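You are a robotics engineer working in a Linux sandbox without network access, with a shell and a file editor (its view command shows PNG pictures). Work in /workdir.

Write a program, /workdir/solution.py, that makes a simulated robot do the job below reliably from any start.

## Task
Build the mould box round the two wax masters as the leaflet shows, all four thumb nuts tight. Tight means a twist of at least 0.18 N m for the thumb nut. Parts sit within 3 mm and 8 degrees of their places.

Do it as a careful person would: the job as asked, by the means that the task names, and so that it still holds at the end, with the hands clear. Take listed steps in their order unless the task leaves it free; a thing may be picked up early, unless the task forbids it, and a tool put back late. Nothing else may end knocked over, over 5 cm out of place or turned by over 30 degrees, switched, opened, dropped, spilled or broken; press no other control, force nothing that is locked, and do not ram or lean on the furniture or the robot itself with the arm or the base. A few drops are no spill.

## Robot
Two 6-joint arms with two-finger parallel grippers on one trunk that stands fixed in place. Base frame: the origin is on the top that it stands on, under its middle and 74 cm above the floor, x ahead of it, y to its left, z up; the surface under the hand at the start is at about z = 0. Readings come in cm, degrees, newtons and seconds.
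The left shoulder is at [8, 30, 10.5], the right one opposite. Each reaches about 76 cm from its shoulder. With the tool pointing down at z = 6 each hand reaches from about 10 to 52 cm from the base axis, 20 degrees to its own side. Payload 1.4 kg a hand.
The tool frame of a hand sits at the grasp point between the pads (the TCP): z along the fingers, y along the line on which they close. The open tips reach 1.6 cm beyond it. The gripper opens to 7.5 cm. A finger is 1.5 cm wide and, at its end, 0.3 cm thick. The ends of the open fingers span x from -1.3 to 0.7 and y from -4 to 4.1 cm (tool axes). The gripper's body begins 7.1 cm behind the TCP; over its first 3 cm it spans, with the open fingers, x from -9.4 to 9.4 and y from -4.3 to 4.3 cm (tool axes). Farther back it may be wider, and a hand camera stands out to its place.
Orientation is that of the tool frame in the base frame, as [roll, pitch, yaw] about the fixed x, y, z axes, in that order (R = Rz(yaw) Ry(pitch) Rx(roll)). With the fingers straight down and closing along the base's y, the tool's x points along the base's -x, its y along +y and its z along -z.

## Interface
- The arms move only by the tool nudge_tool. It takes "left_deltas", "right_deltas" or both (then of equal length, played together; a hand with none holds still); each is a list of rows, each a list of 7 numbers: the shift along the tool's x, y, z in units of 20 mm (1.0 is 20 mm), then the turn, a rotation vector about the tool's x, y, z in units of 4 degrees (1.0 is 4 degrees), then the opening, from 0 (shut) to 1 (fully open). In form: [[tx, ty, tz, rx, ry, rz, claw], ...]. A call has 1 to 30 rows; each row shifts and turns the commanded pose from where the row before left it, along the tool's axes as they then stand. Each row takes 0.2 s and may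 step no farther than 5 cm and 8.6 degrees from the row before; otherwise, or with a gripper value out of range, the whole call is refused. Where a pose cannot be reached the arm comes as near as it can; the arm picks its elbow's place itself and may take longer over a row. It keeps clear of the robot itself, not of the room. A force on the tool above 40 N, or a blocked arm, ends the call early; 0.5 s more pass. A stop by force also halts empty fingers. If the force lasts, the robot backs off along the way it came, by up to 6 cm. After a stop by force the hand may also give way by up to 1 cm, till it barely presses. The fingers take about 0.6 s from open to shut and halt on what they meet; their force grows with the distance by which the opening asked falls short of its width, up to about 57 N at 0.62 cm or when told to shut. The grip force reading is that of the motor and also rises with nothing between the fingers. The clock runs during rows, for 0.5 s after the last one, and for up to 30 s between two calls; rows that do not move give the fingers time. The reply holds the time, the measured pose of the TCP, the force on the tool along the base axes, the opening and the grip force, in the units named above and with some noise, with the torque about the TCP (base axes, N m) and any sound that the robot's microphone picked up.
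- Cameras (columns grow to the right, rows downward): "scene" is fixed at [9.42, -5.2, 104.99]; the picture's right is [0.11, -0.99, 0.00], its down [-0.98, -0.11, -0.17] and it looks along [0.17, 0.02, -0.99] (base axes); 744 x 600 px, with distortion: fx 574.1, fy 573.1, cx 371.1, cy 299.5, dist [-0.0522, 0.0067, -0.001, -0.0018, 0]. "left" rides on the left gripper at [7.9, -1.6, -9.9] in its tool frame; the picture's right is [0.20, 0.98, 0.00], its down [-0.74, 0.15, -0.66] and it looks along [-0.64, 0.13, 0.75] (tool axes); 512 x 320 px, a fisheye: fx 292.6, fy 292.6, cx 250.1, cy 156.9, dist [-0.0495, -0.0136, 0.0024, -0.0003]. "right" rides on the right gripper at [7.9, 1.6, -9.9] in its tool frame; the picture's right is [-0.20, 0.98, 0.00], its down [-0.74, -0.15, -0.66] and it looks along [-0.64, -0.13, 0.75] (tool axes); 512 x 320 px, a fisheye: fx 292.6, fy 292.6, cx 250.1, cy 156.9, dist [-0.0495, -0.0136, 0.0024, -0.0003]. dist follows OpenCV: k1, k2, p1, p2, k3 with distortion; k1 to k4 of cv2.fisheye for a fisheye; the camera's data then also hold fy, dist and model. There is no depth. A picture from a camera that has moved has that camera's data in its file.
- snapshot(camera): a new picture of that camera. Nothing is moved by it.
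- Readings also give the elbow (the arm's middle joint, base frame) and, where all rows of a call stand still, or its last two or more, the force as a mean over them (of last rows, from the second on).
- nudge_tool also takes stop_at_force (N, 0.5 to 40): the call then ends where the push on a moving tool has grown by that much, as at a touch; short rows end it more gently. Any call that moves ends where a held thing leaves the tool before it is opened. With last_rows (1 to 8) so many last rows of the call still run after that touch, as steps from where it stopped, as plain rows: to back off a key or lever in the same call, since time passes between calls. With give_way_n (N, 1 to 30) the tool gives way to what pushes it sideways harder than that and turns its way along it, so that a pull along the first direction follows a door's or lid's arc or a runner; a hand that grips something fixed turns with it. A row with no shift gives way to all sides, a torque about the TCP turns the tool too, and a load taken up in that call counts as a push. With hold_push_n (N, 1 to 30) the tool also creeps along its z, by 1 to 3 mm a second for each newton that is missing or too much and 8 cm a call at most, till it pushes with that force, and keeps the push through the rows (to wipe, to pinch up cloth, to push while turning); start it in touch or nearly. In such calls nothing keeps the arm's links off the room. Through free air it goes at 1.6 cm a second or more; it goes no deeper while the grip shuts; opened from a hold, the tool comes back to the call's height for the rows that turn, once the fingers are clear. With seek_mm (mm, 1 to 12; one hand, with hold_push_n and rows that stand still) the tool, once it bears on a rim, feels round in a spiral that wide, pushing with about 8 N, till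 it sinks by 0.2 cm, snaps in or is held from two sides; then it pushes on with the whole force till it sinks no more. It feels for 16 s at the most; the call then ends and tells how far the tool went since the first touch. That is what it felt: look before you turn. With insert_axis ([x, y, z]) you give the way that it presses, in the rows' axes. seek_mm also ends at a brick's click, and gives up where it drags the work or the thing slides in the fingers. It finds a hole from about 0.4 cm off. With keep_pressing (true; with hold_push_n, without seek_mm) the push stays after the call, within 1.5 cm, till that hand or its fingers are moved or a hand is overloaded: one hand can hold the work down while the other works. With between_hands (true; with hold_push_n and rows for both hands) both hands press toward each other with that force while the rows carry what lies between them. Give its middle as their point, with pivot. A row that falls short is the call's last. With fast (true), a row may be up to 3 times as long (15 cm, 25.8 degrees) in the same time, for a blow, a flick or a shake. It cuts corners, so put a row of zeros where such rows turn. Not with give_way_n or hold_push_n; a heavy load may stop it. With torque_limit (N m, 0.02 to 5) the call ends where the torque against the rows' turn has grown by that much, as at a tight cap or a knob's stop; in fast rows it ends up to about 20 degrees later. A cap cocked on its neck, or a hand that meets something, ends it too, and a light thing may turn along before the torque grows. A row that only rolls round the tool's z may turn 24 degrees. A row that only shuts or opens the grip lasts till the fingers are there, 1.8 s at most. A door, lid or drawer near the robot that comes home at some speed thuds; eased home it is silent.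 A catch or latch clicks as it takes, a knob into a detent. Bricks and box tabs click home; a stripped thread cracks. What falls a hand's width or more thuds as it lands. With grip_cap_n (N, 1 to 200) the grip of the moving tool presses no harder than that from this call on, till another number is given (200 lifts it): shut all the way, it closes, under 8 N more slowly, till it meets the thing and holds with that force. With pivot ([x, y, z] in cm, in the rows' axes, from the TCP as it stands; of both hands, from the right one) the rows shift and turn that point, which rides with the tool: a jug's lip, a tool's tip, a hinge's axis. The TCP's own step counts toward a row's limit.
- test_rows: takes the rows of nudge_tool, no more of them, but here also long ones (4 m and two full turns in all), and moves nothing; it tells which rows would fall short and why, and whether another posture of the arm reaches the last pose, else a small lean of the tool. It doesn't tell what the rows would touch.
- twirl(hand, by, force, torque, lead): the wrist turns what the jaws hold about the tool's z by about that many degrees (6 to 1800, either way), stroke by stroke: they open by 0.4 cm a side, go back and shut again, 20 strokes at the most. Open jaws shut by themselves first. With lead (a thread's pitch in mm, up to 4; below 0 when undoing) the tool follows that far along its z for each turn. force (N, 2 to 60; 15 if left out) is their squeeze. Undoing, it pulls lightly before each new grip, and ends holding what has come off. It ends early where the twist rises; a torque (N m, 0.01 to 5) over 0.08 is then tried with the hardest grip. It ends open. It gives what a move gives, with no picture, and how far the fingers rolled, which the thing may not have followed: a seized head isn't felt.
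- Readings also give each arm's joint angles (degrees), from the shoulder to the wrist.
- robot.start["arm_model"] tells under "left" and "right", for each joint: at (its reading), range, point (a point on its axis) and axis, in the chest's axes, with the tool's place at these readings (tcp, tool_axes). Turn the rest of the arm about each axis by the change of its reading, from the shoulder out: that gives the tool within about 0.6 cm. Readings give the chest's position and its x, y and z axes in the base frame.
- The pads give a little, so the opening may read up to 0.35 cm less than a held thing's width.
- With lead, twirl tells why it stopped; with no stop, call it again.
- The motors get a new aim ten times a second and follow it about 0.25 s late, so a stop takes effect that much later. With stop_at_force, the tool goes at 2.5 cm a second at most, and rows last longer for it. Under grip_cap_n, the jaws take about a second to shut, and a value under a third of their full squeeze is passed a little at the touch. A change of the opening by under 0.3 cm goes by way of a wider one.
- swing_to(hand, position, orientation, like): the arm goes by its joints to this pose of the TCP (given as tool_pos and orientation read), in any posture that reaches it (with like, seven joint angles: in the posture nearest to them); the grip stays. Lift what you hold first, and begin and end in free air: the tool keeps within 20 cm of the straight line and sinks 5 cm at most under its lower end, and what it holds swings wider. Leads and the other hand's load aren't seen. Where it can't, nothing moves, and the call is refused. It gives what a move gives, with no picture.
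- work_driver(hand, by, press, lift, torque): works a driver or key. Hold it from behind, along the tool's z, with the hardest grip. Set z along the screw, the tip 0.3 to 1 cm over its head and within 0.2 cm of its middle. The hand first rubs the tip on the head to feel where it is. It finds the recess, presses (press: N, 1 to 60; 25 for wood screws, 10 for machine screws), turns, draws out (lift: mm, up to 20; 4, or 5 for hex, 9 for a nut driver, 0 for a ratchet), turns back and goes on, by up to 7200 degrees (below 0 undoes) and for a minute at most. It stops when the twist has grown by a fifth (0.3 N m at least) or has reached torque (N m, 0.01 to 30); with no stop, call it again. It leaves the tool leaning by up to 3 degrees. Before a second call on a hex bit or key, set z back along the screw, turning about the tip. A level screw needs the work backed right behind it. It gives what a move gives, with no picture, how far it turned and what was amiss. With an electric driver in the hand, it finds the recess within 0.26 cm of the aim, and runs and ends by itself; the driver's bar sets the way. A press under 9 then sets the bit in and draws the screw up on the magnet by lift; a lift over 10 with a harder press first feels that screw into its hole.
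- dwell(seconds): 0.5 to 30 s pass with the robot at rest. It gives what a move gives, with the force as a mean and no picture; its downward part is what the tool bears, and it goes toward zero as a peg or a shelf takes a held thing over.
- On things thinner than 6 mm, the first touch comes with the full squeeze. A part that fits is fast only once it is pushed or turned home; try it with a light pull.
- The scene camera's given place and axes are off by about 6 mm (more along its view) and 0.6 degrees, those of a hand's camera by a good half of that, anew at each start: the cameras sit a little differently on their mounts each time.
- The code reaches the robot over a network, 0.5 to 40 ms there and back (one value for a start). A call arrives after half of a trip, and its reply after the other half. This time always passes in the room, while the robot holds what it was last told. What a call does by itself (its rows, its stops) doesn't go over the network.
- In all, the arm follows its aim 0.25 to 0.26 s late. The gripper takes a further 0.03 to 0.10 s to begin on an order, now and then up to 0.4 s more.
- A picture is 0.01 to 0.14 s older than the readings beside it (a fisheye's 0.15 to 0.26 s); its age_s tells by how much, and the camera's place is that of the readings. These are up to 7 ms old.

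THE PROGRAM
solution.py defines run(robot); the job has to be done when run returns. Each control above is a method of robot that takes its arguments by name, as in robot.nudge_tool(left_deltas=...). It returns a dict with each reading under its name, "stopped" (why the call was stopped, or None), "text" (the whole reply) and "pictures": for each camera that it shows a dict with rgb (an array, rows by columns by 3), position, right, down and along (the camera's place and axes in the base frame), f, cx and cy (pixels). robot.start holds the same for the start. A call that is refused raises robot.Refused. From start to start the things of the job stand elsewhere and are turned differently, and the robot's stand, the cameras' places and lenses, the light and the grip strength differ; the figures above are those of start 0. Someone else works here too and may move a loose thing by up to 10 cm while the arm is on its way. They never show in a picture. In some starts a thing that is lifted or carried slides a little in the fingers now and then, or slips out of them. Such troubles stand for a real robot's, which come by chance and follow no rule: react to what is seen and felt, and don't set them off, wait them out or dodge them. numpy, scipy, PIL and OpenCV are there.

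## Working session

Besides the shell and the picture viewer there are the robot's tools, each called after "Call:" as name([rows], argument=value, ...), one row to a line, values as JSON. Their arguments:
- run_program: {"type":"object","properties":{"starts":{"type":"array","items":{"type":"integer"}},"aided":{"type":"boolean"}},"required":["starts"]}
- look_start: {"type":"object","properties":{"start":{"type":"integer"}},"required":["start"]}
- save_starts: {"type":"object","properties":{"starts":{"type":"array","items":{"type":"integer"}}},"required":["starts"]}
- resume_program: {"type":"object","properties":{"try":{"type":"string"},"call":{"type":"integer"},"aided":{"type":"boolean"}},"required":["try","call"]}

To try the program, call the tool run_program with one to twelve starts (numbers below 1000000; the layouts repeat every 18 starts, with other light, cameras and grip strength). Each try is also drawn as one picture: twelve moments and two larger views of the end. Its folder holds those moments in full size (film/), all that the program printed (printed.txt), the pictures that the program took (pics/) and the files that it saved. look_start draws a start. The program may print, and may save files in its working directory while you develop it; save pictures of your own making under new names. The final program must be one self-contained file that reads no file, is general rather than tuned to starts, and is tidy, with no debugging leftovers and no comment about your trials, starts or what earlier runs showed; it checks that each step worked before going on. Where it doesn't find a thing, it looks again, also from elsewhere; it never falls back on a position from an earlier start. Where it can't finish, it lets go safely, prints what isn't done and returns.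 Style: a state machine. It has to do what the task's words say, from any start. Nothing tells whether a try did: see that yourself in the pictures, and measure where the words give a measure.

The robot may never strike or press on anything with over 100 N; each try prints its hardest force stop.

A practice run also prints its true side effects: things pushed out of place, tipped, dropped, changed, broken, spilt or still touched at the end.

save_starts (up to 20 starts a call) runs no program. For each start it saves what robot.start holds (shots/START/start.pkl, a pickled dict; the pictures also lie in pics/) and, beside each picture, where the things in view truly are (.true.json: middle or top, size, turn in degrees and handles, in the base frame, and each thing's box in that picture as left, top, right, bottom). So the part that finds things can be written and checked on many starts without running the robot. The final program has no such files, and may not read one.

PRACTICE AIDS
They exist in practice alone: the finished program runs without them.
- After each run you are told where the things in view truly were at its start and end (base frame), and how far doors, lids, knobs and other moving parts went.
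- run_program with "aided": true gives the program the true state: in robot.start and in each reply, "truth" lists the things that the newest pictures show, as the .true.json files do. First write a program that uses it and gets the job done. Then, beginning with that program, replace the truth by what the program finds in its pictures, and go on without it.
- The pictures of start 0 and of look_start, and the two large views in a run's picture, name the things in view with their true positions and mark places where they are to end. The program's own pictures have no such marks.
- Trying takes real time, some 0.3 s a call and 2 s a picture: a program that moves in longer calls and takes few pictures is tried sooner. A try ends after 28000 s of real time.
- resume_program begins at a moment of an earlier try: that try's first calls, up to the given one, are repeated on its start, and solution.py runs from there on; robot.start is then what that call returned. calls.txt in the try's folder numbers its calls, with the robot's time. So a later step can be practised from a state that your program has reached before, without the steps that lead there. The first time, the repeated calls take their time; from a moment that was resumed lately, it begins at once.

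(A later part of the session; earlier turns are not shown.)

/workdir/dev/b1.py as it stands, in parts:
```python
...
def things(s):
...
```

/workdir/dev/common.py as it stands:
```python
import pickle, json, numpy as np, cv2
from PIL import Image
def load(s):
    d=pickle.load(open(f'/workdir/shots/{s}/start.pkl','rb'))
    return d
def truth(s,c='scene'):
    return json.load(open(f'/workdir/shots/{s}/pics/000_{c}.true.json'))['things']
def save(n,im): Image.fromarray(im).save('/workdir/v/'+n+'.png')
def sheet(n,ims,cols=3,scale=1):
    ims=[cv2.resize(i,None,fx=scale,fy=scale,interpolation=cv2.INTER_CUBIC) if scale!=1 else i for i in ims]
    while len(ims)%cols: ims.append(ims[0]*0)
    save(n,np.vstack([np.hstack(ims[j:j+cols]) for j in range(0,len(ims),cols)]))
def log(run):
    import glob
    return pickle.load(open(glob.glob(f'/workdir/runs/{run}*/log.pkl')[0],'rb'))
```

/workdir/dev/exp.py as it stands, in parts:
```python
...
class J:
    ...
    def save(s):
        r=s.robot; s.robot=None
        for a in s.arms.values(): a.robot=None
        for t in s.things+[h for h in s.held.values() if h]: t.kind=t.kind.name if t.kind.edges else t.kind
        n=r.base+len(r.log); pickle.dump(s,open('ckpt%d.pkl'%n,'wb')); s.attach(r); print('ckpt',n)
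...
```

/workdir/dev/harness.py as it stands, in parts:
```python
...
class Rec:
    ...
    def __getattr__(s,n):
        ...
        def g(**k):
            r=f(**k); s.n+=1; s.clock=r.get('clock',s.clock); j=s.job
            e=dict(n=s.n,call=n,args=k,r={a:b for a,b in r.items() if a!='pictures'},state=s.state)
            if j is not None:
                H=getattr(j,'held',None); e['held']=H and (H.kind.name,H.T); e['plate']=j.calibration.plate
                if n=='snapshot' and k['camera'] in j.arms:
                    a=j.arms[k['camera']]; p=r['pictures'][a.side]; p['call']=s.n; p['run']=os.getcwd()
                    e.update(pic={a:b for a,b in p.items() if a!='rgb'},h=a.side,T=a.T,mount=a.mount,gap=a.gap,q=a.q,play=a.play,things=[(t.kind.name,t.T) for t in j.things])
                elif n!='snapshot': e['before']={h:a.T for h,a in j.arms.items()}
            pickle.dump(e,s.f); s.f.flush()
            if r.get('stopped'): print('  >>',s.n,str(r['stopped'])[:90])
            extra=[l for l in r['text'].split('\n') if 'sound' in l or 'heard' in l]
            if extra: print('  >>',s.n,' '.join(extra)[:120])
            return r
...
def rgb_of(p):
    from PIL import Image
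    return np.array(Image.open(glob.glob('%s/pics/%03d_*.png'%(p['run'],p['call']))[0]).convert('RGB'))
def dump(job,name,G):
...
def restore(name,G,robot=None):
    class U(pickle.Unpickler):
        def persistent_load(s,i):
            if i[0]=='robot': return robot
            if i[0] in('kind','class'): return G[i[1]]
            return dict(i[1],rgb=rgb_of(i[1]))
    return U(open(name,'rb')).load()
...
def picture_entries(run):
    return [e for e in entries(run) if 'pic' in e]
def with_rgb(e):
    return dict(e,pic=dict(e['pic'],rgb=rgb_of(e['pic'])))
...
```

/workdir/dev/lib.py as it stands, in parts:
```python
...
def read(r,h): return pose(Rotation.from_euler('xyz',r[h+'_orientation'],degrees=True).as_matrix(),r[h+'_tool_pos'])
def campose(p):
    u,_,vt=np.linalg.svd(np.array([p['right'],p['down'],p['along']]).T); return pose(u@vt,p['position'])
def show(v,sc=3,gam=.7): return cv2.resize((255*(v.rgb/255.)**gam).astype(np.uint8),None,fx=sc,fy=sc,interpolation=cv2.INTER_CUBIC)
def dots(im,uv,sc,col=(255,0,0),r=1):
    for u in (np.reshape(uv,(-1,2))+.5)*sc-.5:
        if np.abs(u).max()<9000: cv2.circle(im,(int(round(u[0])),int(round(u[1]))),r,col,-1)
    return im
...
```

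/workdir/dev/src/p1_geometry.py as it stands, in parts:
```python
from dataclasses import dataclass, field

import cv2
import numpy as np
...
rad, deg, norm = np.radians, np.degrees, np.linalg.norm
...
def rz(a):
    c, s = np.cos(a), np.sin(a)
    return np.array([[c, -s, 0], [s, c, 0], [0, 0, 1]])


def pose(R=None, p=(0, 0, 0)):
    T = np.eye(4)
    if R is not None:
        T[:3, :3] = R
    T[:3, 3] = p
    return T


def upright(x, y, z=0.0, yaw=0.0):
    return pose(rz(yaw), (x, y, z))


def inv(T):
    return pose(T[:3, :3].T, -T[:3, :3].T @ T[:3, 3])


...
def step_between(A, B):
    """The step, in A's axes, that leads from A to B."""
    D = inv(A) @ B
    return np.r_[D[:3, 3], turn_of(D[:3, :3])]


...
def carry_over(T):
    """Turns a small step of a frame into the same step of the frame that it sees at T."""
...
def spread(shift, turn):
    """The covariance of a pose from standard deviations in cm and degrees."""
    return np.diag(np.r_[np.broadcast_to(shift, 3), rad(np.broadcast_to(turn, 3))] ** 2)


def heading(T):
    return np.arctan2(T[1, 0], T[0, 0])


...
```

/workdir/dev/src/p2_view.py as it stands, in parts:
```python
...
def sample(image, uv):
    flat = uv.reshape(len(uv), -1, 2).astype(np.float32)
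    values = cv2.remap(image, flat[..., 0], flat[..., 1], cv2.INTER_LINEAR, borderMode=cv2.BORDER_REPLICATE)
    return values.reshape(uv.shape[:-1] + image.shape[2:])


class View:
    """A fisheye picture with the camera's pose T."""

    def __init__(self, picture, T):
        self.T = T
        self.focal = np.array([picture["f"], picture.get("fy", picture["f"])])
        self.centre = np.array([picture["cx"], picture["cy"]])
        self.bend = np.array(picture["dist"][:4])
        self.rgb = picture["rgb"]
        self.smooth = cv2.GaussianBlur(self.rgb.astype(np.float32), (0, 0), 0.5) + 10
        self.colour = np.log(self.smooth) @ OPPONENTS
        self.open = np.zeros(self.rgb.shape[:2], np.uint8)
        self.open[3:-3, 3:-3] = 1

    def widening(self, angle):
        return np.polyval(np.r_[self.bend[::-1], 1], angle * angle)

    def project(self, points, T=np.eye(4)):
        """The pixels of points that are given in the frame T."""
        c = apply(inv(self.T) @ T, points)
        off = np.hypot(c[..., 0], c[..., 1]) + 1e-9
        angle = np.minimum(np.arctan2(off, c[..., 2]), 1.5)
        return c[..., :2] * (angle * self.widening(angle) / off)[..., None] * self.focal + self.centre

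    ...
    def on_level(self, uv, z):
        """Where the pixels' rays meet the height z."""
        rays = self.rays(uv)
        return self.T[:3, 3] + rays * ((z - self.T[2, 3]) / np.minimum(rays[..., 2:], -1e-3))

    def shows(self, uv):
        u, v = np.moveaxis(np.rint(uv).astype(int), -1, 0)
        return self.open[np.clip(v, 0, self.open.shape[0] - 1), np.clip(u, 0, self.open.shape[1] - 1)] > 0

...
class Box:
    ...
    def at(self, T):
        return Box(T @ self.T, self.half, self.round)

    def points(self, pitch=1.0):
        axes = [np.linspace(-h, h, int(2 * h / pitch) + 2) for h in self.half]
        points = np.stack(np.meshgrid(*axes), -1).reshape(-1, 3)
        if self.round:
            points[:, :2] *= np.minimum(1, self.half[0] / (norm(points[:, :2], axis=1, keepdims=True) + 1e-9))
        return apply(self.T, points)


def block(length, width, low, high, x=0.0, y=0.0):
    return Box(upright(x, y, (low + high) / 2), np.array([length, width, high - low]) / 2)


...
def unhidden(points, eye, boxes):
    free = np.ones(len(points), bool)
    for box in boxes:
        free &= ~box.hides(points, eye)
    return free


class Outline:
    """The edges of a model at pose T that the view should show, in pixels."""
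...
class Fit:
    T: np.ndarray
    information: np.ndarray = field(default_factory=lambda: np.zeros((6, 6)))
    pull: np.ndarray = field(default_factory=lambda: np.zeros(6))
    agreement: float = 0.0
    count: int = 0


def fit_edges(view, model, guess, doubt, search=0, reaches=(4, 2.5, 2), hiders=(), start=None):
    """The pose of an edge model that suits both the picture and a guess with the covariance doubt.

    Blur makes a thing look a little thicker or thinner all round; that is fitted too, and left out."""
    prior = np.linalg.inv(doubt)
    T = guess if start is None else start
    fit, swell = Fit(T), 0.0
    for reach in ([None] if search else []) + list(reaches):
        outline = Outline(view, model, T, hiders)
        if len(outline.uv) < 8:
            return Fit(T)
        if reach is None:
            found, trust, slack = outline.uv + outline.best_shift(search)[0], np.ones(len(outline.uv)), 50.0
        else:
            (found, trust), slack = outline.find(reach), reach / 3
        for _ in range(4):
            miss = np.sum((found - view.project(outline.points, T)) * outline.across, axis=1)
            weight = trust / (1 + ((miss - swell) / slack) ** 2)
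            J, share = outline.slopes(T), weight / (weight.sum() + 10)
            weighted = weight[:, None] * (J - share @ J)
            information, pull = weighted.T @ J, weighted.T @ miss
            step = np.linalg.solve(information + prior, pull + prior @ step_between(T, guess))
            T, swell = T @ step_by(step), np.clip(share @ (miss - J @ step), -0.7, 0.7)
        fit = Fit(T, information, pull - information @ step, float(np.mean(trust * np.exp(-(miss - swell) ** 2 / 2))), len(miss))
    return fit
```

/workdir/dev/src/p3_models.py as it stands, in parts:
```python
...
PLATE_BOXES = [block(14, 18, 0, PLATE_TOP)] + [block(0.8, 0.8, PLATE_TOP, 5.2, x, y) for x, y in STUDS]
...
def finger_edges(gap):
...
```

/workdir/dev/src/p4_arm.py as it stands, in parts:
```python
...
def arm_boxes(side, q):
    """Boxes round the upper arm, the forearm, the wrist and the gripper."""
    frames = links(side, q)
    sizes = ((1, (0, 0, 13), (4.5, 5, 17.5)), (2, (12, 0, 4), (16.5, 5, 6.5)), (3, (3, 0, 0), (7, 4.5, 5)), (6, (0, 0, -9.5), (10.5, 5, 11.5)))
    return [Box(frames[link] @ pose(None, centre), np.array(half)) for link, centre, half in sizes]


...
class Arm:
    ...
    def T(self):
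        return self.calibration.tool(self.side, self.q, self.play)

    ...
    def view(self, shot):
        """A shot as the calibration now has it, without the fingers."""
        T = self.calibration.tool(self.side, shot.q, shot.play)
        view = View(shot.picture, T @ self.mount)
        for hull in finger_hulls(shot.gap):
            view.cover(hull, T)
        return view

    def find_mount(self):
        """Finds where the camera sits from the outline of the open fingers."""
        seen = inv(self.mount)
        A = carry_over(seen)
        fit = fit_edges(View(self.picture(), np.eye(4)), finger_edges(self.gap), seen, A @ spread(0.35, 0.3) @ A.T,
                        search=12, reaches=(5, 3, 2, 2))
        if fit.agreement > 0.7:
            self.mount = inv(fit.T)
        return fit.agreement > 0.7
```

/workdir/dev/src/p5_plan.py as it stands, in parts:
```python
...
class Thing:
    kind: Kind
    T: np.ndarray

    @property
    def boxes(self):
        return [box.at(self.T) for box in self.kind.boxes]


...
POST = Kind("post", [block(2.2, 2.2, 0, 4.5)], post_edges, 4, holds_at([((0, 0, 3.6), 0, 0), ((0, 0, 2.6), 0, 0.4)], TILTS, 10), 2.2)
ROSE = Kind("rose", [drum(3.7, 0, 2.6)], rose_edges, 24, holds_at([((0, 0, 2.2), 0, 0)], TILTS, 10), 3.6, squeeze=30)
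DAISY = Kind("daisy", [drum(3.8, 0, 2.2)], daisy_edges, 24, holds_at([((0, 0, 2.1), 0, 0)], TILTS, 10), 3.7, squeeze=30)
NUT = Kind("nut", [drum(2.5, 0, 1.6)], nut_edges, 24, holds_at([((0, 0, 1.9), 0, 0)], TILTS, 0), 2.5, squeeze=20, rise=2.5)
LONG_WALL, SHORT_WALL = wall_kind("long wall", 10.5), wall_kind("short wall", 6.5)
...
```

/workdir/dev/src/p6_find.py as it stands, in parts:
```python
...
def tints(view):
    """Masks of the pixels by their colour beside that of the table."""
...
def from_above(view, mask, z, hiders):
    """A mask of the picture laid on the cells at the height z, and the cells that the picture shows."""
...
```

View /workdir/v/a.png

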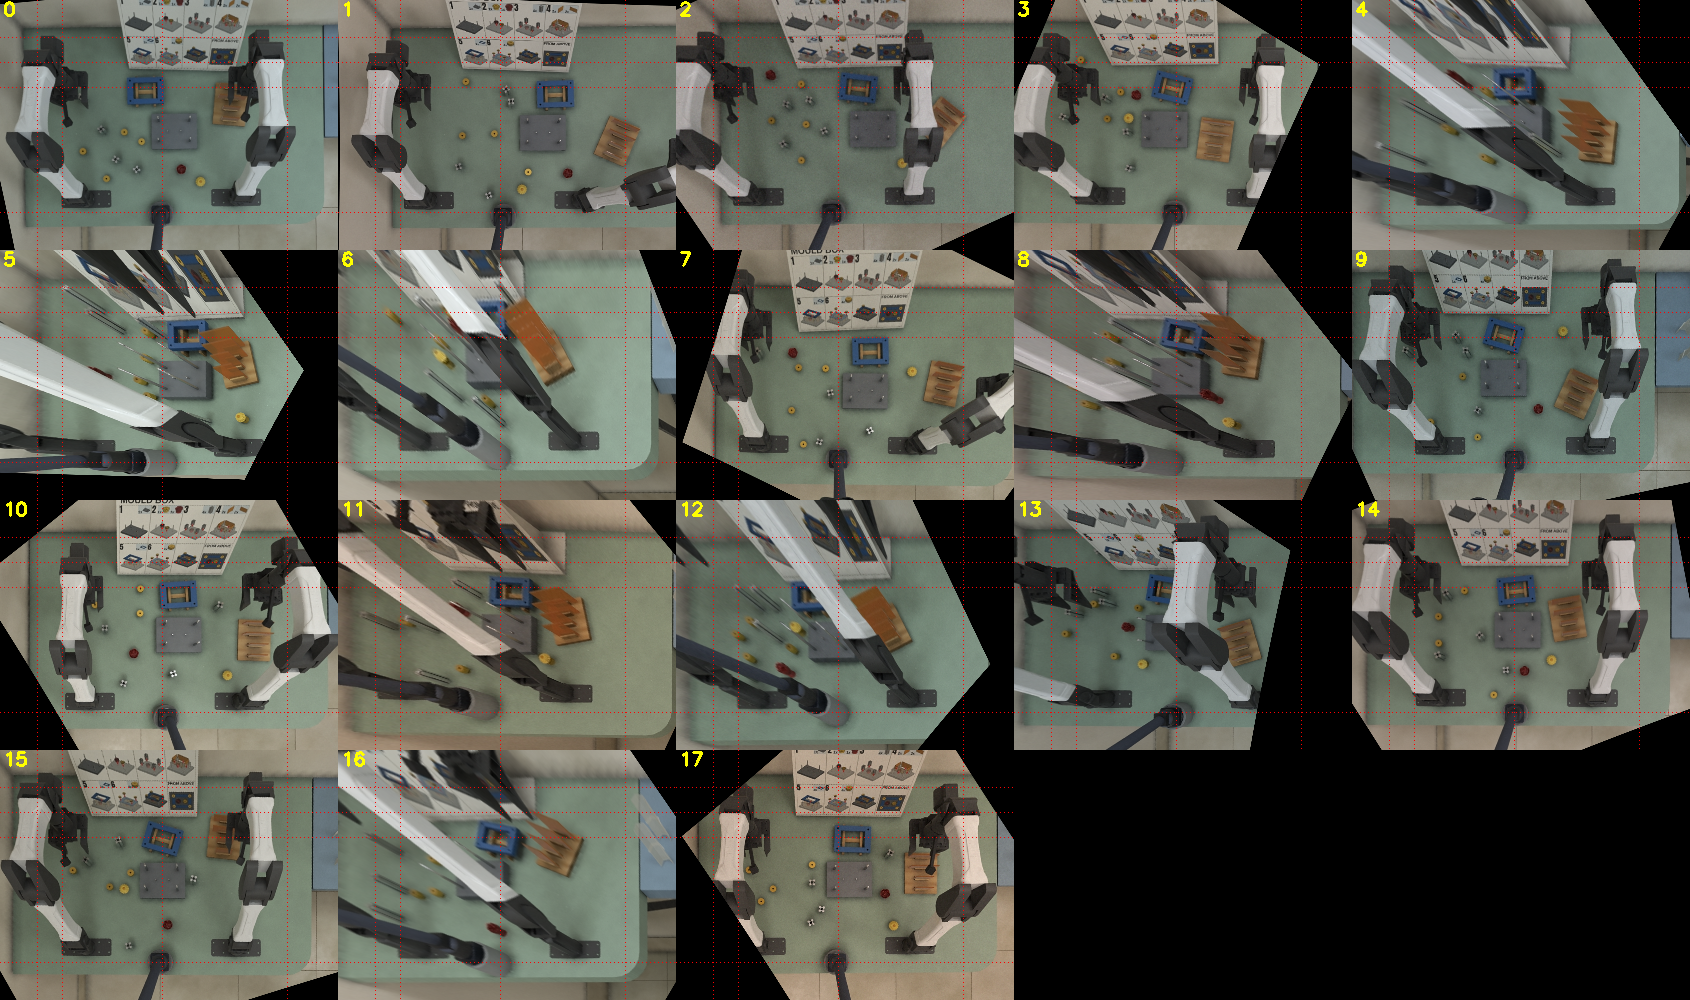

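```bash
cd /workdir/dev; cat > d6.py <<'E'
from common import *
from lib import *
import harness
ims=[]
for s,h,k in ((8,'right',0),(8,'right',3),(11,'right',0),(7,'left',0)):
    e=harness.with_rgb([e for e in harness.picture_entries('022_start%d'%s) if e['h']==h][k])
    seen=inv(e['mount']); A=carry_over(seen); v=View(e['pic'],np.eye(4))
    for se in (12,20):
        f=fit_edges(v,finger_edges(e['gap']),seen,A@spread(.35,.3)@A.T,search=se,reaches=(5,3,2,2)); print(s,h,e['gap'],se,f.agreement,inv(f.T)[:3,3]-e['mount'][:3,3],deg(step_between(seen,f.T)[3:]))
    im=show(v,1.6); dots(im,Outline(v,finger_edges(e['gap']),seen).uv,1.6,(255,0,0)); dots(im,Outline(v,finger_edges(e['gap']),f.T).uv,1.6,(0,255,255)); ims.append(im)
sheet('a',ims,2)
E
python3 d6.py
```

```text
Traceback (most recent call last):
  File "/workdir/dev/d6.py", line 6, in <module>
    e=harness.with_rgb([e for e in harness.picture_entries('022_start%d'%s) if e['h']==h][k])
  File "/workdir/dev/harness.py", line 53, in with_rgb
    return dict(e,pic=dict(e['pic'],rgb=rgb_of(e['pic'])))
                                        ~~~~~~^^^^^^^^^^
  File "/workdir/dev/harness.py", line 25, in rgb_of
    return np.array(Image.open(glob.glob('%s/pics/%03d_*.png'%(p['run'],p['call']))[0]).convert('RGB'))
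                               ~~~~~~~~~~~~~~~~~~~~~~~~~~~~~~~~~~~~~~~~~~~~~~~~~~~~^^^
IndexError: list index out of range
```

View /workdir/v/a.png

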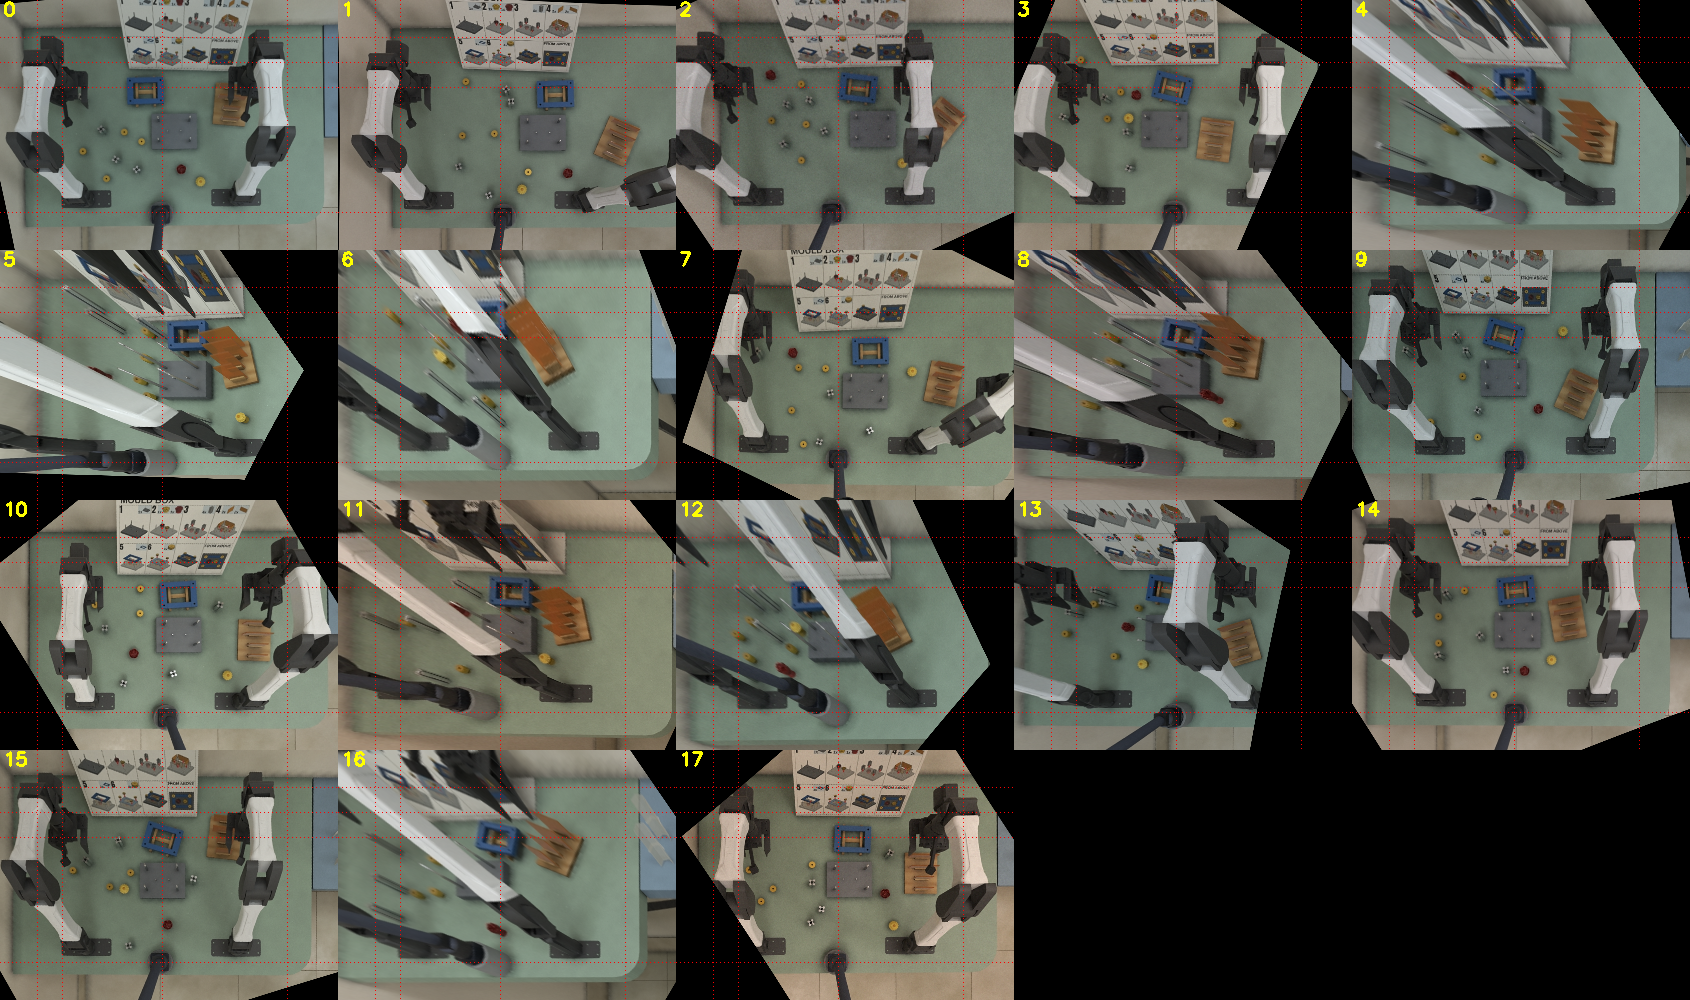

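```bash
cd /workdir/dev; echo "import os
if os.path.exists('/workdir/v/a.png'): os.remove('/workdir/v/a.png')" >> common.py; ls ../runs/022_start8/pics | grep png | tr '\n' ' '; grep -n snapshot ../runs/022_start8/calls.txt | cut -d' ' -f1 | tr '\n' ' '; python3 -c "
import harness
e=harness.picture_entries('022_start8'); print([(x['n'],x['pic']['run']) for x in e[:2]])"; ls ../runs/022_start8
```

```text
000_left.png 000_right.png 000_scene.png 001_left.png 004_left.png 006_left.png 009_left.png 011_left.png 013_left.png 017_left.png 020_right.png 023_right.png 024_right.png 026_right.png 027_right.png 030_right.png 031_right.png 033_right.png 034_right.png 036_right.png 037_right.png 041_right.png 042_right.png 047_left.png 049_left.png 052_left.png 054_left.png 057_left.png 059_left.png 063_right.png 066_right.png 068_right.png 070_right.png 073_right.png 075_right.png 1:1 3:3 5:5 7:7 9:9 11:11 14:14 16:16 18:18 19:19 21:21 22:22 24:24 25:25 27:27 28:28 30:30 31:31 34:34 35:35 38:38 40:40 42:42 44:44 46:46 48:48 51:51 53:53 55:55 57:57 59:59 61:61 [(1, '/workdir/runs/022_start8'), (3, '/workdir/runs/022_start8')]
calls.txt
ck
film
film.png
log.pkl
pics
printed.txt
solution.py
```

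```bash
cd /workdir/dev; python3 - <<'E'
s=open('harness.py').read()
s=s.replace("p['call']=s.n; p['run']=os.getcwd()","p['call']=s.n; p['run']=os.getcwd(); os.makedirs('own',exist_ok=True); np.save('own/%d.npy'%s.n,p['rgb'])")
s=s.replace("""    from PIL import Image
    return np.array(Image.open(glob.glob('%s/pics/%03d_*.png'%(p['run'],p['call']))[0]).convert('RGB'))""","    return np.load('%s/own/%d.npy'%(p['run'],p['call']))")
open('harness.py','w').write(s)
import harness,glob,os,numpy as np
from PIL import Image
for d in glob.glob('/workdir/runs/022_*'):
    os.makedirs(d+'/own',exist_ok=True)
    for e,f in zip(harness.picture_entries(os.path.basename(d)),sorted(glob.glob(d+'/pics/*.png'))[3:]): np.save(d+'/own/%d.npy'%e['n'],np.array(Image.open(f).convert('RGB')))
E
python3 d6.py
```

```text
8 right 7.51 12 0.5799958311701187 [0.58 0.12 0.24] [-0.07 -0.12  0.08]
8 right 7.51 20 0.9813314081295663 [ 0.84  0.27 -0.07] [-0.06 -0.06  0.15]
8 right 7.51 12 0.5294241627928303 [0.55 0.11 0.26] [-0.05 -0.16  0.07]
8 right 7.51 20 0.9829318297773947 [ 0.84  0.27 -0.07] [-0.07 -0.05  0.19]
11 right 7.49 12 0.5473257837373973 [-0.24 -0.23 -0.17] [-0.11  0.23  0.03]
11 right 7.49 20 0.9608542980310371 [-0.73 -0.09  0.58] [ 0.09  0.09 -0.14]
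7 left 7.49 12 0.49906089994399316 [-0.41  0.02 -0.09] [-0.03  0.1   0.1 ]
7 left 7.49 20 0.9736331475114132 [-0.69  0.22  0.36] [ 0.09  0.04 -0.03]
```

View /workdir/v/a.png

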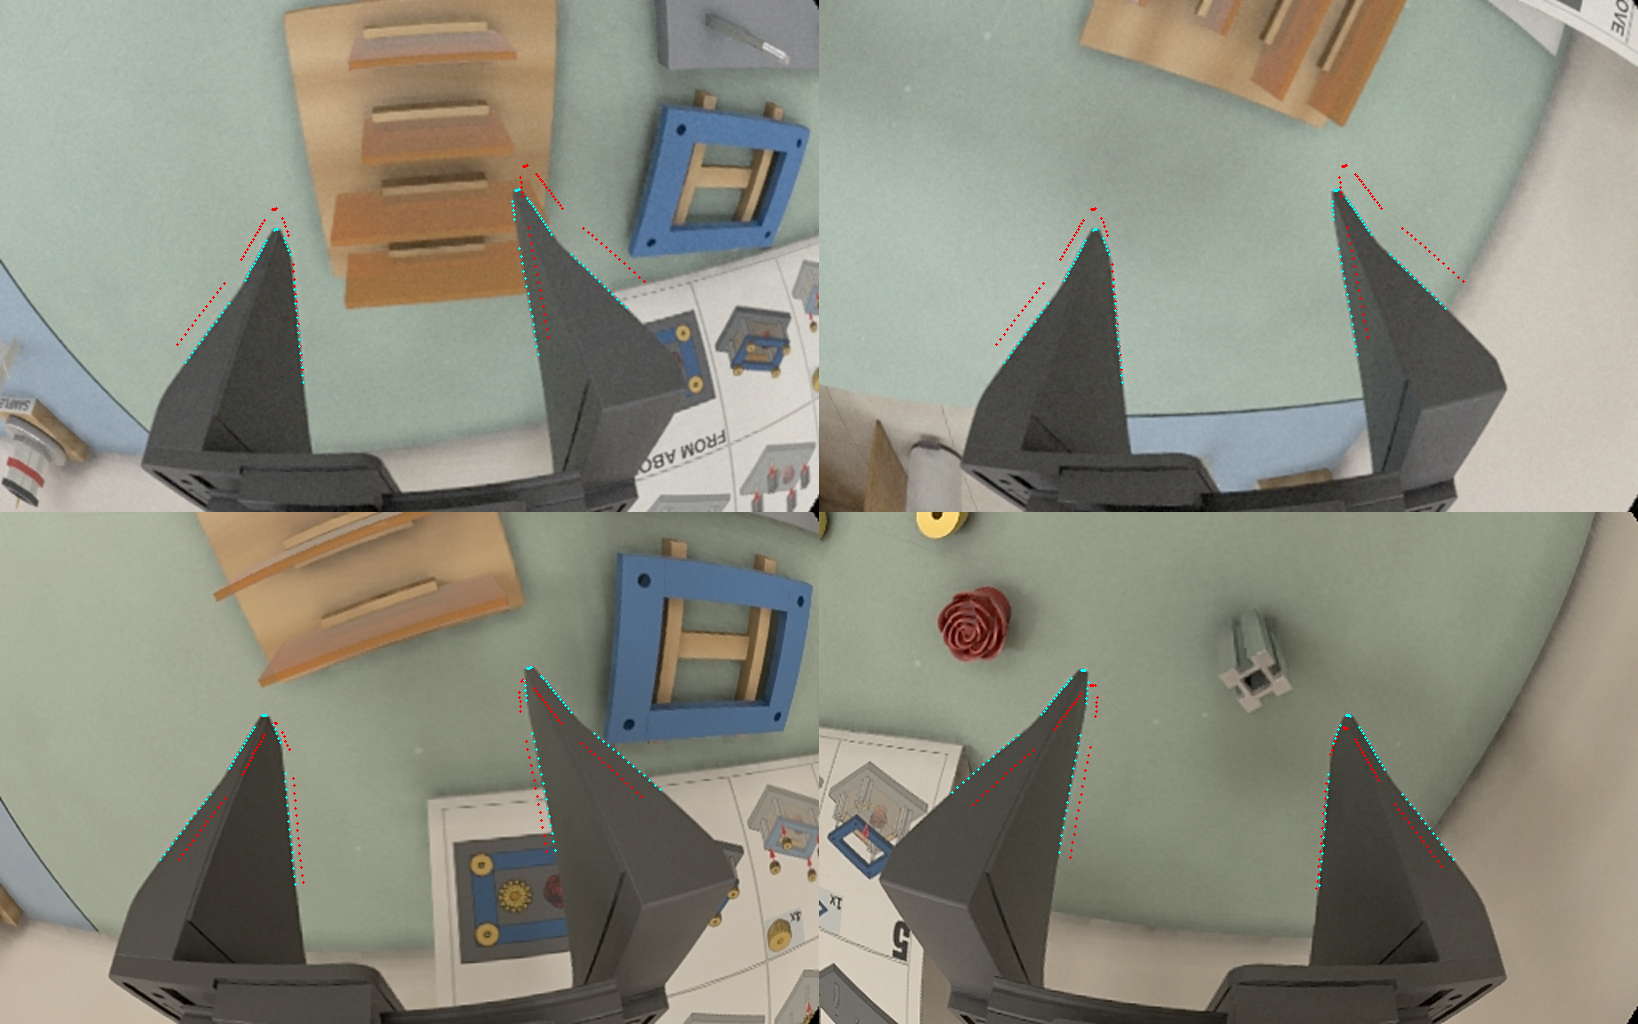

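```bash
cd /workdir/dev; python3 - <<'E'
p='src/p4_arm.py'; s=open(p).read()
s=s.replace('''                        search=12, reaches=(5, 3, 2, 2))
        if fit.agreement > 0.7:
            self.mount = inv(fit.T)
        return fit.agreement > 0.7''','''                        search=30, reaches=(10, 7, 5, 3, 2, 2))
        if fit.agreement > 0.85:
            self.mount = inv(fit.T)
        return fit.agreement > 0.85''')
open(p,'w').write(s)
E
cat > d7.py <<'E'
from common import *
import lib
from lib import *
import harness
G=lib.__dict__
def job_of(run,which=-1):
    return harness.restore(sorted(glob.glob('/workdir/runs/%s/ck/*'%run))[which],G)
if __name__=='__main__':
  ims=[]
  for s in (3,5,7,9,12,13):
    j=job_of('022_start%d'%s); acc={}; n=0; hull=0
    for sh in j.shots:
        v=j.view(sh); m=tints(v)
        for k in ('table','grey','blue','wood'):
            a,shown=from_above(v,m[k],0.3,sh.hiders); acc[k]=acc.get(k,0)+a
        n=n+shown
    n=np.maximum(n,1)
    im=np.dstack([acc['wood']/n+acc['grey']/n*.6,acc['table']/n*.5+acc['grey']/n*.6+acc['wood']/n*.5,acc['blue']/n+acc['grey']/n*.6])
    ims.append((np.clip(im[::-1,::-1],0,1)*255).astype(np.uint8))
  sheet('a',ims,3,2.4)
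E
python3 d7.py
```

```text
(no output)
```

View /workdir/v/a.png

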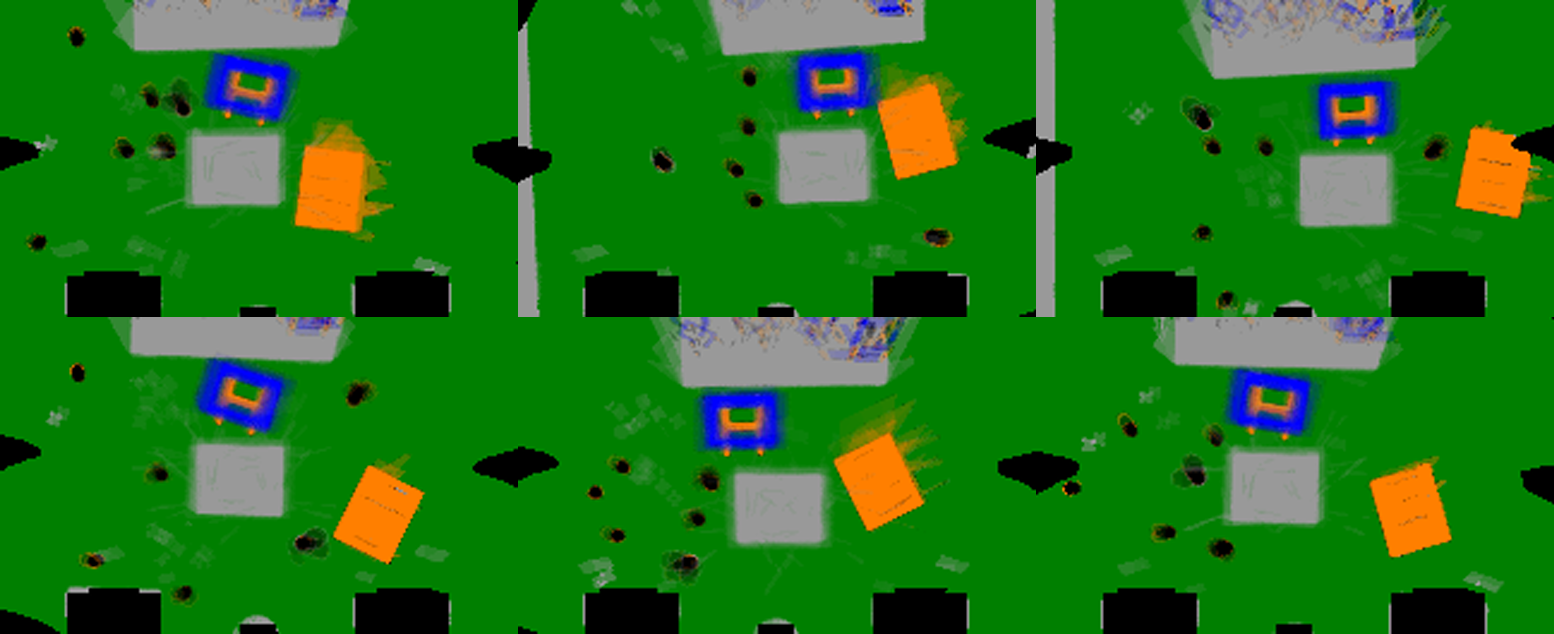

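```bash
cd /workdir/dev; python3 - <<'E'
p='src/p4_arm.py'; s=open(p).read()
s=s.replace("(6, (0, 0, -9.5), (10.5, 5, 11.5))","(6, (1.5, 0, -9.5), (12, 5, 11.5))")
open(p,'w').write(s)
E
cat > src/p6_find.py <<'E'


# ======================================================================================
# Finding things on the table
# ======================================================================================

CELL = 0.5
CELLS = np.stack(np.meshgrid(np.arange(2, 68, CELL), np.arange(-56, 62, CELL), [0.0], indexing="ij"), -1)[:, :, 0]
# Kind, its tint, the height of the middle of its patch, and the least and most area of that patch.
PATCHES = [(ROSE, "red", 1.5, 5, 15), (DAISY, "yellow", 1.2, 7.5, 17), (NUT, "yellow", 0.9, 3, 8.5), (POST, "pale", 4.5, 0.9, 9)]


def tints(view):
    """Masks of the pixels by their colour beside that of the table."""
    uv = view.project(CELLS[8:-24:4, 16:-32:4])
    colours = sample(view.colour, uv)[view.shows(uv)]
    colours = colours[np.abs(colours[:, 2] - np.median(colours[:, 2])) < 0.2] if len(colours) else np.zeros((1, 3))
    table = np.median(colours[colours[:, 1] >= np.percentile(colours[:, 1], 60)], axis=0)
    light, green, warm = np.moveaxis(cv2.GaussianBlur(view.colour - table.astype(np.float32), (0, 0), 0.8), -1, 0)
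    grey = (green < -0.1) & (np.abs(warm) < 0.25)
    return {"table": (green > -0.1) & (np.abs(warm) < 0.22), "grey": grey, "pale": grey & (light > -0.25),
            "yellow": (green > 0.15) & (warm > 0.5), "red": (green < -0.4) & (warm > 0.2),
            "wood": (green < 0.15) & (green > -0.45) & (warm > 0.3), "blue": warm < -0.35}


def in_sight(view, points, hiders):
    """Which points the view shows, and not too flatly."""
    rays = points - view.T[:3, 3]
    shown = view.shows(view.project(points)) & (-rays[..., 2] > 0.4 * norm(rays, axis=-1))
    shown[shown] = unhidden(points[shown], view.T[:3, 3], hiders)
    return shown


def from_above(views, tint, z):
    """For each cell at the height z, the share of the views that show this tint there, and of those that show the table."""
    votes = np.zeros((3,) + CELLS.shape[:2])
    for view in views:
        uv, shown = view.project(CELLS + z * Z), in_sight(view, CELLS + z * Z, view.hiders)
        votes += shown * np.array([sample(view.tints[name].astype(np.float32), uv) for name in (tint, "table")] + [shown])
    return votes[:2] / np.maximum(votes[2], 1)


def stencil(inner, outer, yaw):
    """Weights of cells: 1 within a rectangle, and -1 from there to a larger one."""
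    reach = np.arange(-int(norm(outer) / 2 / CELL), int(norm(outer) / 2 / CELL) + 1) * CELL
    places = np.abs(np.stack(np.meshgrid(reach, reach, indexing="ij"), -1) @ rz(yaw)[:2, :2])
    inside = [np.clip((np.divide(size, 2) - places) / CELL + 0.5, 0, 1).prod(axis=-1) for size in (inner, outer)]
    return (2 * inside[0] - inside[1]).astype(np.float32)


def find_rectangle(views, tint, z, size, yaws, least, allowed=True):
    """The pose of a rectangle of this tint with the table round it, or None."""
    share, table = from_above(views, tint, z)
    evidence = np.clip(share - 2 * table, -1, 1).astype(np.float32)
    best = None
    for yaw in rad(yaws):
        weights = stencil(size, np.add(size, 3), yaw)
        score = cv2.filter2D(evidence, -1, weights / np.abs(weights).sum(), borderType=cv2.BORDER_CONSTANT) * allowed
        if score.max() > least:
            best, least = upright(*CELLS.reshape(-1, 3)[score.argmax()], yaw), score.max()
    return best


def left_edge(views):
    """How far the table reaches on the left, where the room's wall stands."""
    grey, table = from_above(views, "grey", 0)
    return CELLS[0, np.argmax(np.cumsum((table - 2 * grey + 0.01)[20:].sum(axis=0) * (CELLS[0, :, 1] > 38))), 1]


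def fit_upright(view, kind, T, shift, turn, search):
    """Fits a thing that stands at about T. A post or a rose is tried at several turns if turn is None."""
    turns = {POST: (0, 30, 60), ROSE: (0, 18, 36, 54)}.get(kind, (0,)) if turn is None else (0,)
    doubt = spread([shift, shift, 0.1], [0.3, 0.3, turn or 12])
    fits = [fit_edges(view, kind.edges, T @ pose(rz(rad(by))), doubt, search, (5, 3, 2, 2), view.hiders) for by in turns]
    return max(fits, key=lambda fit: fit.agreement)


def sighting(view, kind, fit):
    """A fit as a thing. It counts the more the nearer and the better it was seen."""
    return Thing(kind, upright(*fit.T[:3, 3], heading(fit.T)), fit.agreement * fit.share / norm(fit.T[:3, 3] - view.T[:3, 3]))


def small_things(view):
    """The masters, nuts and posts that stand on the table in this view."""
    found = []
    for kind, tint, z, least, most in PATCHES:
        mask = cv2.morphologyEx(view.tints[tint].astype(np.uint8) & view.open, cv2.MORPH_CLOSE, np.ones((5, 5)))
        _, _, stats, centres = cv2.connectedComponentsWithStats(mask)
        places = view.on_level(centres[1:], z)
        distances = norm(places - view.T[:3, 3], axis=1)
        areas = stats[1:, cv2.CC_STAT_AREA] * (distances / view.focal[0]) ** 2
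        for x, y, _ in places[(areas > least) & (areas < most) & (distances < 55) & in_sight(view, places, view.hiders)]:
            fit = fit_upright(view, kind, upright(x, y), 1.0, None, 9)
            if fit.agreement > 0.55 and fit.share > 0.6:
                found.append(sighting(view, kind, fit))
    return found


def best_sighting(views, kinds, T):
    """The best that the three nearest views of the place T show there of these kinds, or None."""
    views = sorted((view for view in views if in_sight(view, T[None, :3, 3] + Z, view.hiders)[0]),
                   key=lambda view: norm(view.T[:3, 3] - T[:3, 3]))[:3]
    fits = [(view, kind, fit_upright(view, kind, T, 0.4, 3, 9)) for view in views for kind in kinds]
    found = [sighting(*seen) for seen in fits if seen[2].agreement > 0.5]
    return max(found, key=lambda thing: thing.trust, default=None)
E
python3 - <<'E'
p='/workdir/dev/src/p2_view.py'; s=open(p).read()
s=s.replace("    count: int = 0\n","    share: float = 0.0              # of the model's edges that are in view\n")
s=s.replace("""        fit = Fit(T, information, pull - information @ step, float(np.mean(trust * np.exp(-(miss - swell) ** 2 / 2))), len(miss))""",
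"""        agreement = np.mean(trust * np.exp(-(miss - swell) ** 2 / 2))
        fit = Fit(T, information, pull - information @ step, float(agreement), len(miss) / outline.total)""")
s=s.replace('''    """A fisheye picture with the camera's pose T."""

    def __init__(self, picture, T):
        self.T = T
''','''    """A fisheye picture with the camera's pose T, and boxes that hide what lies behind them."""

    def __init__(self, picture, T, hiders=()):
        self.T, self.hiders = T, list(hiders)
''')
s=s.replace('''    def widening(self, angle):''','''    @cached_property
    def tints(self):
        return tints(self)

    def widening(self, angle):''')
open(p,'w').write(s)
p='/workdir/dev/src/p1_geometry.py'; s=open(p).read()
s=s.replace("from dataclasses import dataclass, field\n","from dataclasses import dataclass, field\nfrom functools import cached_property\n")
open(p,'w').write(s)
p='/workdir/dev/src/p4_arm.py'; s=open(p).read()
s=s.replace("View(shot.picture, T @ self.mount)","View(shot.picture, T @ self.mount, shot.hiders)")
open(p,'w').write(s)
p='/workdir/dev/src/p5_plan.py'; s=open(p).read()
s=s.replace("    T: np.ndarray\n\n    @property","    T: np.ndarray\n    trust: float = 0.0\n\n    @property")
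open(p,'w').write(s)
E
cat > d8.py <<'E'
from d7 import *
from b1 import things
import time
for s in (3,4,5,6,7,9,11,12,13):
    j=job_of('022_start%d'%s); t0=time.time(); V=[j.view(sh) for sh in j.shots]; TR=things(s)
    leaf=find_rectangle(V,'grey',0,(4,42),np.arange(-10,11,2),.2,CELLS[...,0]>48)
    rest=find_rectangle(V,'wood',.4,(13,16.5),np.arange(0,180,2.5),.5); fr=find_rectangle(V,'blue',1.7,(14.4,10.4),np.arange(0,180,5),.3)
    P=j.calibration.plate
    def err(T,name): 
        t=min((t for t in TR if t.kind.name==name),key=lambda t:norm(t.T[:2,3]-T[:2,3]),default=None)
        return np.r_[T[:2,3]-t.T[:2,3],(deg(heading(T)-heading(t.T))+45)%90-45] if t else np.zeros(3)+99
    print(s,'plate',P[:2,3],'%.1f'%deg(heading(P)),'leaf',leaf[:2,3],'%.0f'%deg(heading(leaf)),'edge',left_edge(V),'rest',err(rest,'rest'),'frame',err(fr,'frame'))
    for v in V: v.hiders+=[b.at(P) for b in PLATE_BOXES]+[block(4,42,0,30).at(leaf)]
    W=[best_sighting(V,(LONG_WALL,SHORT_WALL),rest@upright(0,o,.8)) for o in (-6.3,-2.1,2.1,6.3)]
    print('   walls',[(w.kind.name[0],str(err(w.T,w.kind.name).round(1))) if w else None for w in W])
    F=[t for v in V for t in small_things(v)]; line=''
    for t in TR:
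        if t.kind in (ROSE,DAISY,NUT,POST):
            m=[f for f in F if f.kind is t.kind and norm(f.T[:2,3]-t.T[:2,3])<3]; F=[f for f in F if f not in m]
            line+=' %s%d'%(t.kind.name[0],len(m))+(':%.1f/%.1f'%(norm(max(m,key=lambda f:f.trust).T[:2,3]-t.T[:2,3]),max(norm(a.T[:2,3]-b.T[:2,3]) for a in m for b in m)) if m else ' MISS%s'%t.T[:2,3])
    print('  ',line,'| false',[(f.kind.name,str(f.T[:2,3].round())) for f in F],'%.1fs'%(time.time()-t0))
E
python3 d8.py
```

```text
3 plate [32.07  4.54] -0.2 leaf [60.   4.5] 0 edge 61.5 rest [-0.3  0.3 -0.5] frame [-0.7 -0.1 -2. ]
   walls [('l', '[-0.6  0.4  0.1]'), ('l', '[-0.6  0.4  0. ]'), ('s', '[-0.7  0.4 -0.2]'), ('s', '[-0.4  0.   0.2]')]
    r13:0.3/0.7 d3:0.4/0.3 p2:0.2/0.2 p6:0.4/0.2 p10:0.3/0.2 p3:0.4/0.2 n9:0.4/0.4 n3:0.5/0.2 n3:0.1/0.4 n7:0.3/0.2 | false [] 7.3s
4 plate [32.17 -5.97] -0.8 leaf [59.5 -2. ] -4 edge 54.0 rest [-0.5 -0.4 -1.5] frame [-0.1 -0.7 -1. ]
   walls [('l', '[-0.6 -0.7 -0.9]'), ('s', '[ 3.7  0.5 -1.2]'), ('s', '[-0.6 -0.7 -0.8]'), ('s', '[-0.6 -0.4 -0.8]')]
    r9:0.8/0.5 p9:0.5/0.3 p2:0.3/0.2 p4:0.6/0.3 p3:0.6/0.4 n8:0.3/0.2 n5:0.4/0.2 n12:0.6/0.4 n6:0.2/0.2 | false [('daisy', '[ 19. -11.]'), ('daisy', '[ 19. -11.]'), ('daisy', '[ 19. -11.]'), ('daisy', '[ 19. -11.]'), ('daisy', '[ 19. -11.]'), ('daisy', '[ 19. -11.]'), ('daisy', '[ 19. -11.]'), ('daisy', '[ 19. -11.]'), ('daisy', '[ 19. -11.]')] 6.5s
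5 plate [32.68 -9.8 ] 2.0 leaf [60.  -9.5] 4 edge 50.5 rest [0.9 0.8 2. ] frame [0.  1.4 3. ]
   walls [('l', '[1.  1.2 1.9]'), ('l', '[0.7 1.  1.7]'), ('s', '[0.7 1.  1.8]'), ('s', '[0.9 0.9 1.9]')]
    r3:1.4/0.5 d1:0.8/0.0 p6:0.4/0.3 p5:1.7/1.3 p3:1.2/0.1 p2:2.1/0.4 n13:1.1/0.5 n9:1.0/0.3 n10:0.6/0.5 n10:1.5/0.8 | false [] 6.1s
6 plate [31.46 -0.67] -0.7 leaf [58.5  9. ] 0 edge 61.5 rest [-1.1 -0.1 -0.5] frame [-1.2 -0.5 -1. ]
   walls [('l', '[-1.2 -0.3 -0.4]'), ('l', '[-1.2 -0.3  0.4]'), ('s', '[-1.  -0.2 -0.5]'), ('s', '[-1.  -0.1 -0.1]')]
    r12:0.9/0.4 d8:0.8/0.4 p8:1.2/0.2 p6:0.8/0.2 p4:1.2/0.3 p3:1.0/0.6 n10:1.0/0.5 n7:0.8/0.2 n8:1.3/0.8 n2:0.5/0.3 | false [] 6.1s
7 plate [ 27.85 -10.34] 0.4 leaf [55.  -4.5] 4 edge 49.5 rest [ 0.5 -0.1 -1.5] frame [0.3 0.3 3. ]
   walls [('l', '[ 0.7 -0.1  0.6]'), ('l', '[0.7 0.1 0.4]'), ('s', '[0.7 0.  0.6]'), ('s', '[ 0.7  0.1 -0.1]')]
    r3:0.2/0.5 d1:0.5/0.0 p3:0.6/0.2 p9:0.4/0.3 p4:0.0/0.4 p11:0.3/0.5 n3:0.1/0.5 n5:0.2/0.3 n12:0.3/0.3 n2:0.2/0.4 | false [] 5.8s
9 plate [33.52  3.83] -2.0 leaf [61.5  5. ] -2 edge 61.5 rest [ 0.  -0.5 -3.5] frame [ 1.  -1.3 -4. ]
   walls [('l', '[ 0.1 -0.8 -2.3]'), ('l', '[ 0.3 -0.7 -2.7]'), ('s', '[ 0.  -0.4 -2.2]'), ('s', '[ 0.3 -0.3 -2.7]')]
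    r9:0.7/0.5 d2:1.7/0.3 p6:1.9/0.7 p3:2.1/0.5 p7:1.3/0.7 p3:2.6/0.3 n7:1.3/0.8 n10:1.7/0.5 n2:1.7/0.4 n2:2.9/0.3 | false [('nut', '[56. 37.]')] 7.4s
11 plate [ 26.23 -11.19] -0.8 leaf [ 53. -10.] 0 edge 48.5 rest [-1.6 -0.6 -2. ] frame [-1.5 -0.7 -3. ]
   walls [('l', '[-1.7 -1.  -0.6]'), ('l', '[-1.7 -0.7 -0.8]'), ('s', '[-1.8 -0.9 -0.9]'), ('s', '[-1.5 -0.6 -0.9]')]
    r9:1.2/0.4 d5:1.6/0.2 p3:1.0/0.4 p3:0.9/0.3 p8:1.4/0.5 p2:1.0/0.1 n3:1.1/0.3 n2:0.8/0.1 n6:1.0/0.4 | false [('nut', '[22.  3.]'), ('nut', '[21.  3.]'), ('nut', '[21.  3.]'), ('nut', '[21.  3.]'), ('nut', '[21.  3.]'), ('nut', '[21.  3.]'), ('nut', '[21.  3.]'), ('nut', '[21.  3.]')] 6.2s
12 plate [27.81 -0.63] -0.4 leaf [55.5 -2. ] 0 edge 61.5 rest [ 0.4 -0.3 -2. ] frame [ 0.5  0.  -2. ]
   walls [('l', '[ 0.2 -0.1 -0.8]'), ('l', '[ 0.8 -1.2 -0.8]'), ('s', '[ 0.4 -0.2 -0.8]'), ('s', '[ 0.2 -0.1 -0.7]')]
    r6:0.4/0.2 d6:0.5/0.3 p6:0.7/0.2 p4:0.9/0.4 p2:0.6/0.2 p3:0.8/0.2 n3:0.7/0.4 n10:0.5/0.2 n3:0.8/0.6 n4:0.7/0.6 | false [] 6.0s
13 plate [31.87  3.93] -1.3 leaf [59.5  3.5] 0 edge 61.5 rest [-1.  -0.1  0.5] frame [-0.8 -0.8 -1. ]
   walls [('l', '[-0.9 -0.4 -1.2]'), ('l', '[-1.1 -0.4 -0.8]'), ('s', '[-1.3 -0.2 -1.3]'), ('s', '[-1.3 -0.2 -0.2]')]
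    r9:0.5/0.3 d6:0.5/0.4 p3:0.7/0.3 p2:1.0/0.5 p2:0.7/0.2 p2:0.7/0.3 n5:0.5/0.3 n1:0.1/0.0 n6:0.4/0.2 n6:0.9/0.1 | false [] 5.5s
```

```bash
cd /workdir/dev; cat > d9.py <<'E'
from d7 import *
p=load(0)['pictures']['scene']; K=np.array([[p['f'],0,p['cx']],[0,p['fy'],p['cy']],[0,0,1]]); C=campose(p)
def ray(u,v):
    m=cv2.undistortPoints(np.array([[[u,v]]],float),K,np.array(p['dist']))[0,0]; return C[:3,:3]@np.r_[m,1]
def lev(u,v,z): r=ray(u,v); return C[:3,3]+r*(z-C[2,3])/r[2]
a,b=lev(304,137,0),lev(535,163,0); print(a,b)
r=ray(569,19); print(C[:3,3]+r*(b[1]-C[1,3])/r[1])
ims=[]
j=job_of('022_start13')
for k in (1,2,3,5,7,8,9,11,13):
    ims.append(show(j.view(j.shots[k]),1))
sheet('a',ims,3)
E
python3 d9.py
```

```text
[57.73 13.39  0.  ] [ 57.49 -31.99   0.  ]
[ 76.57 -31.99  17.58]
```

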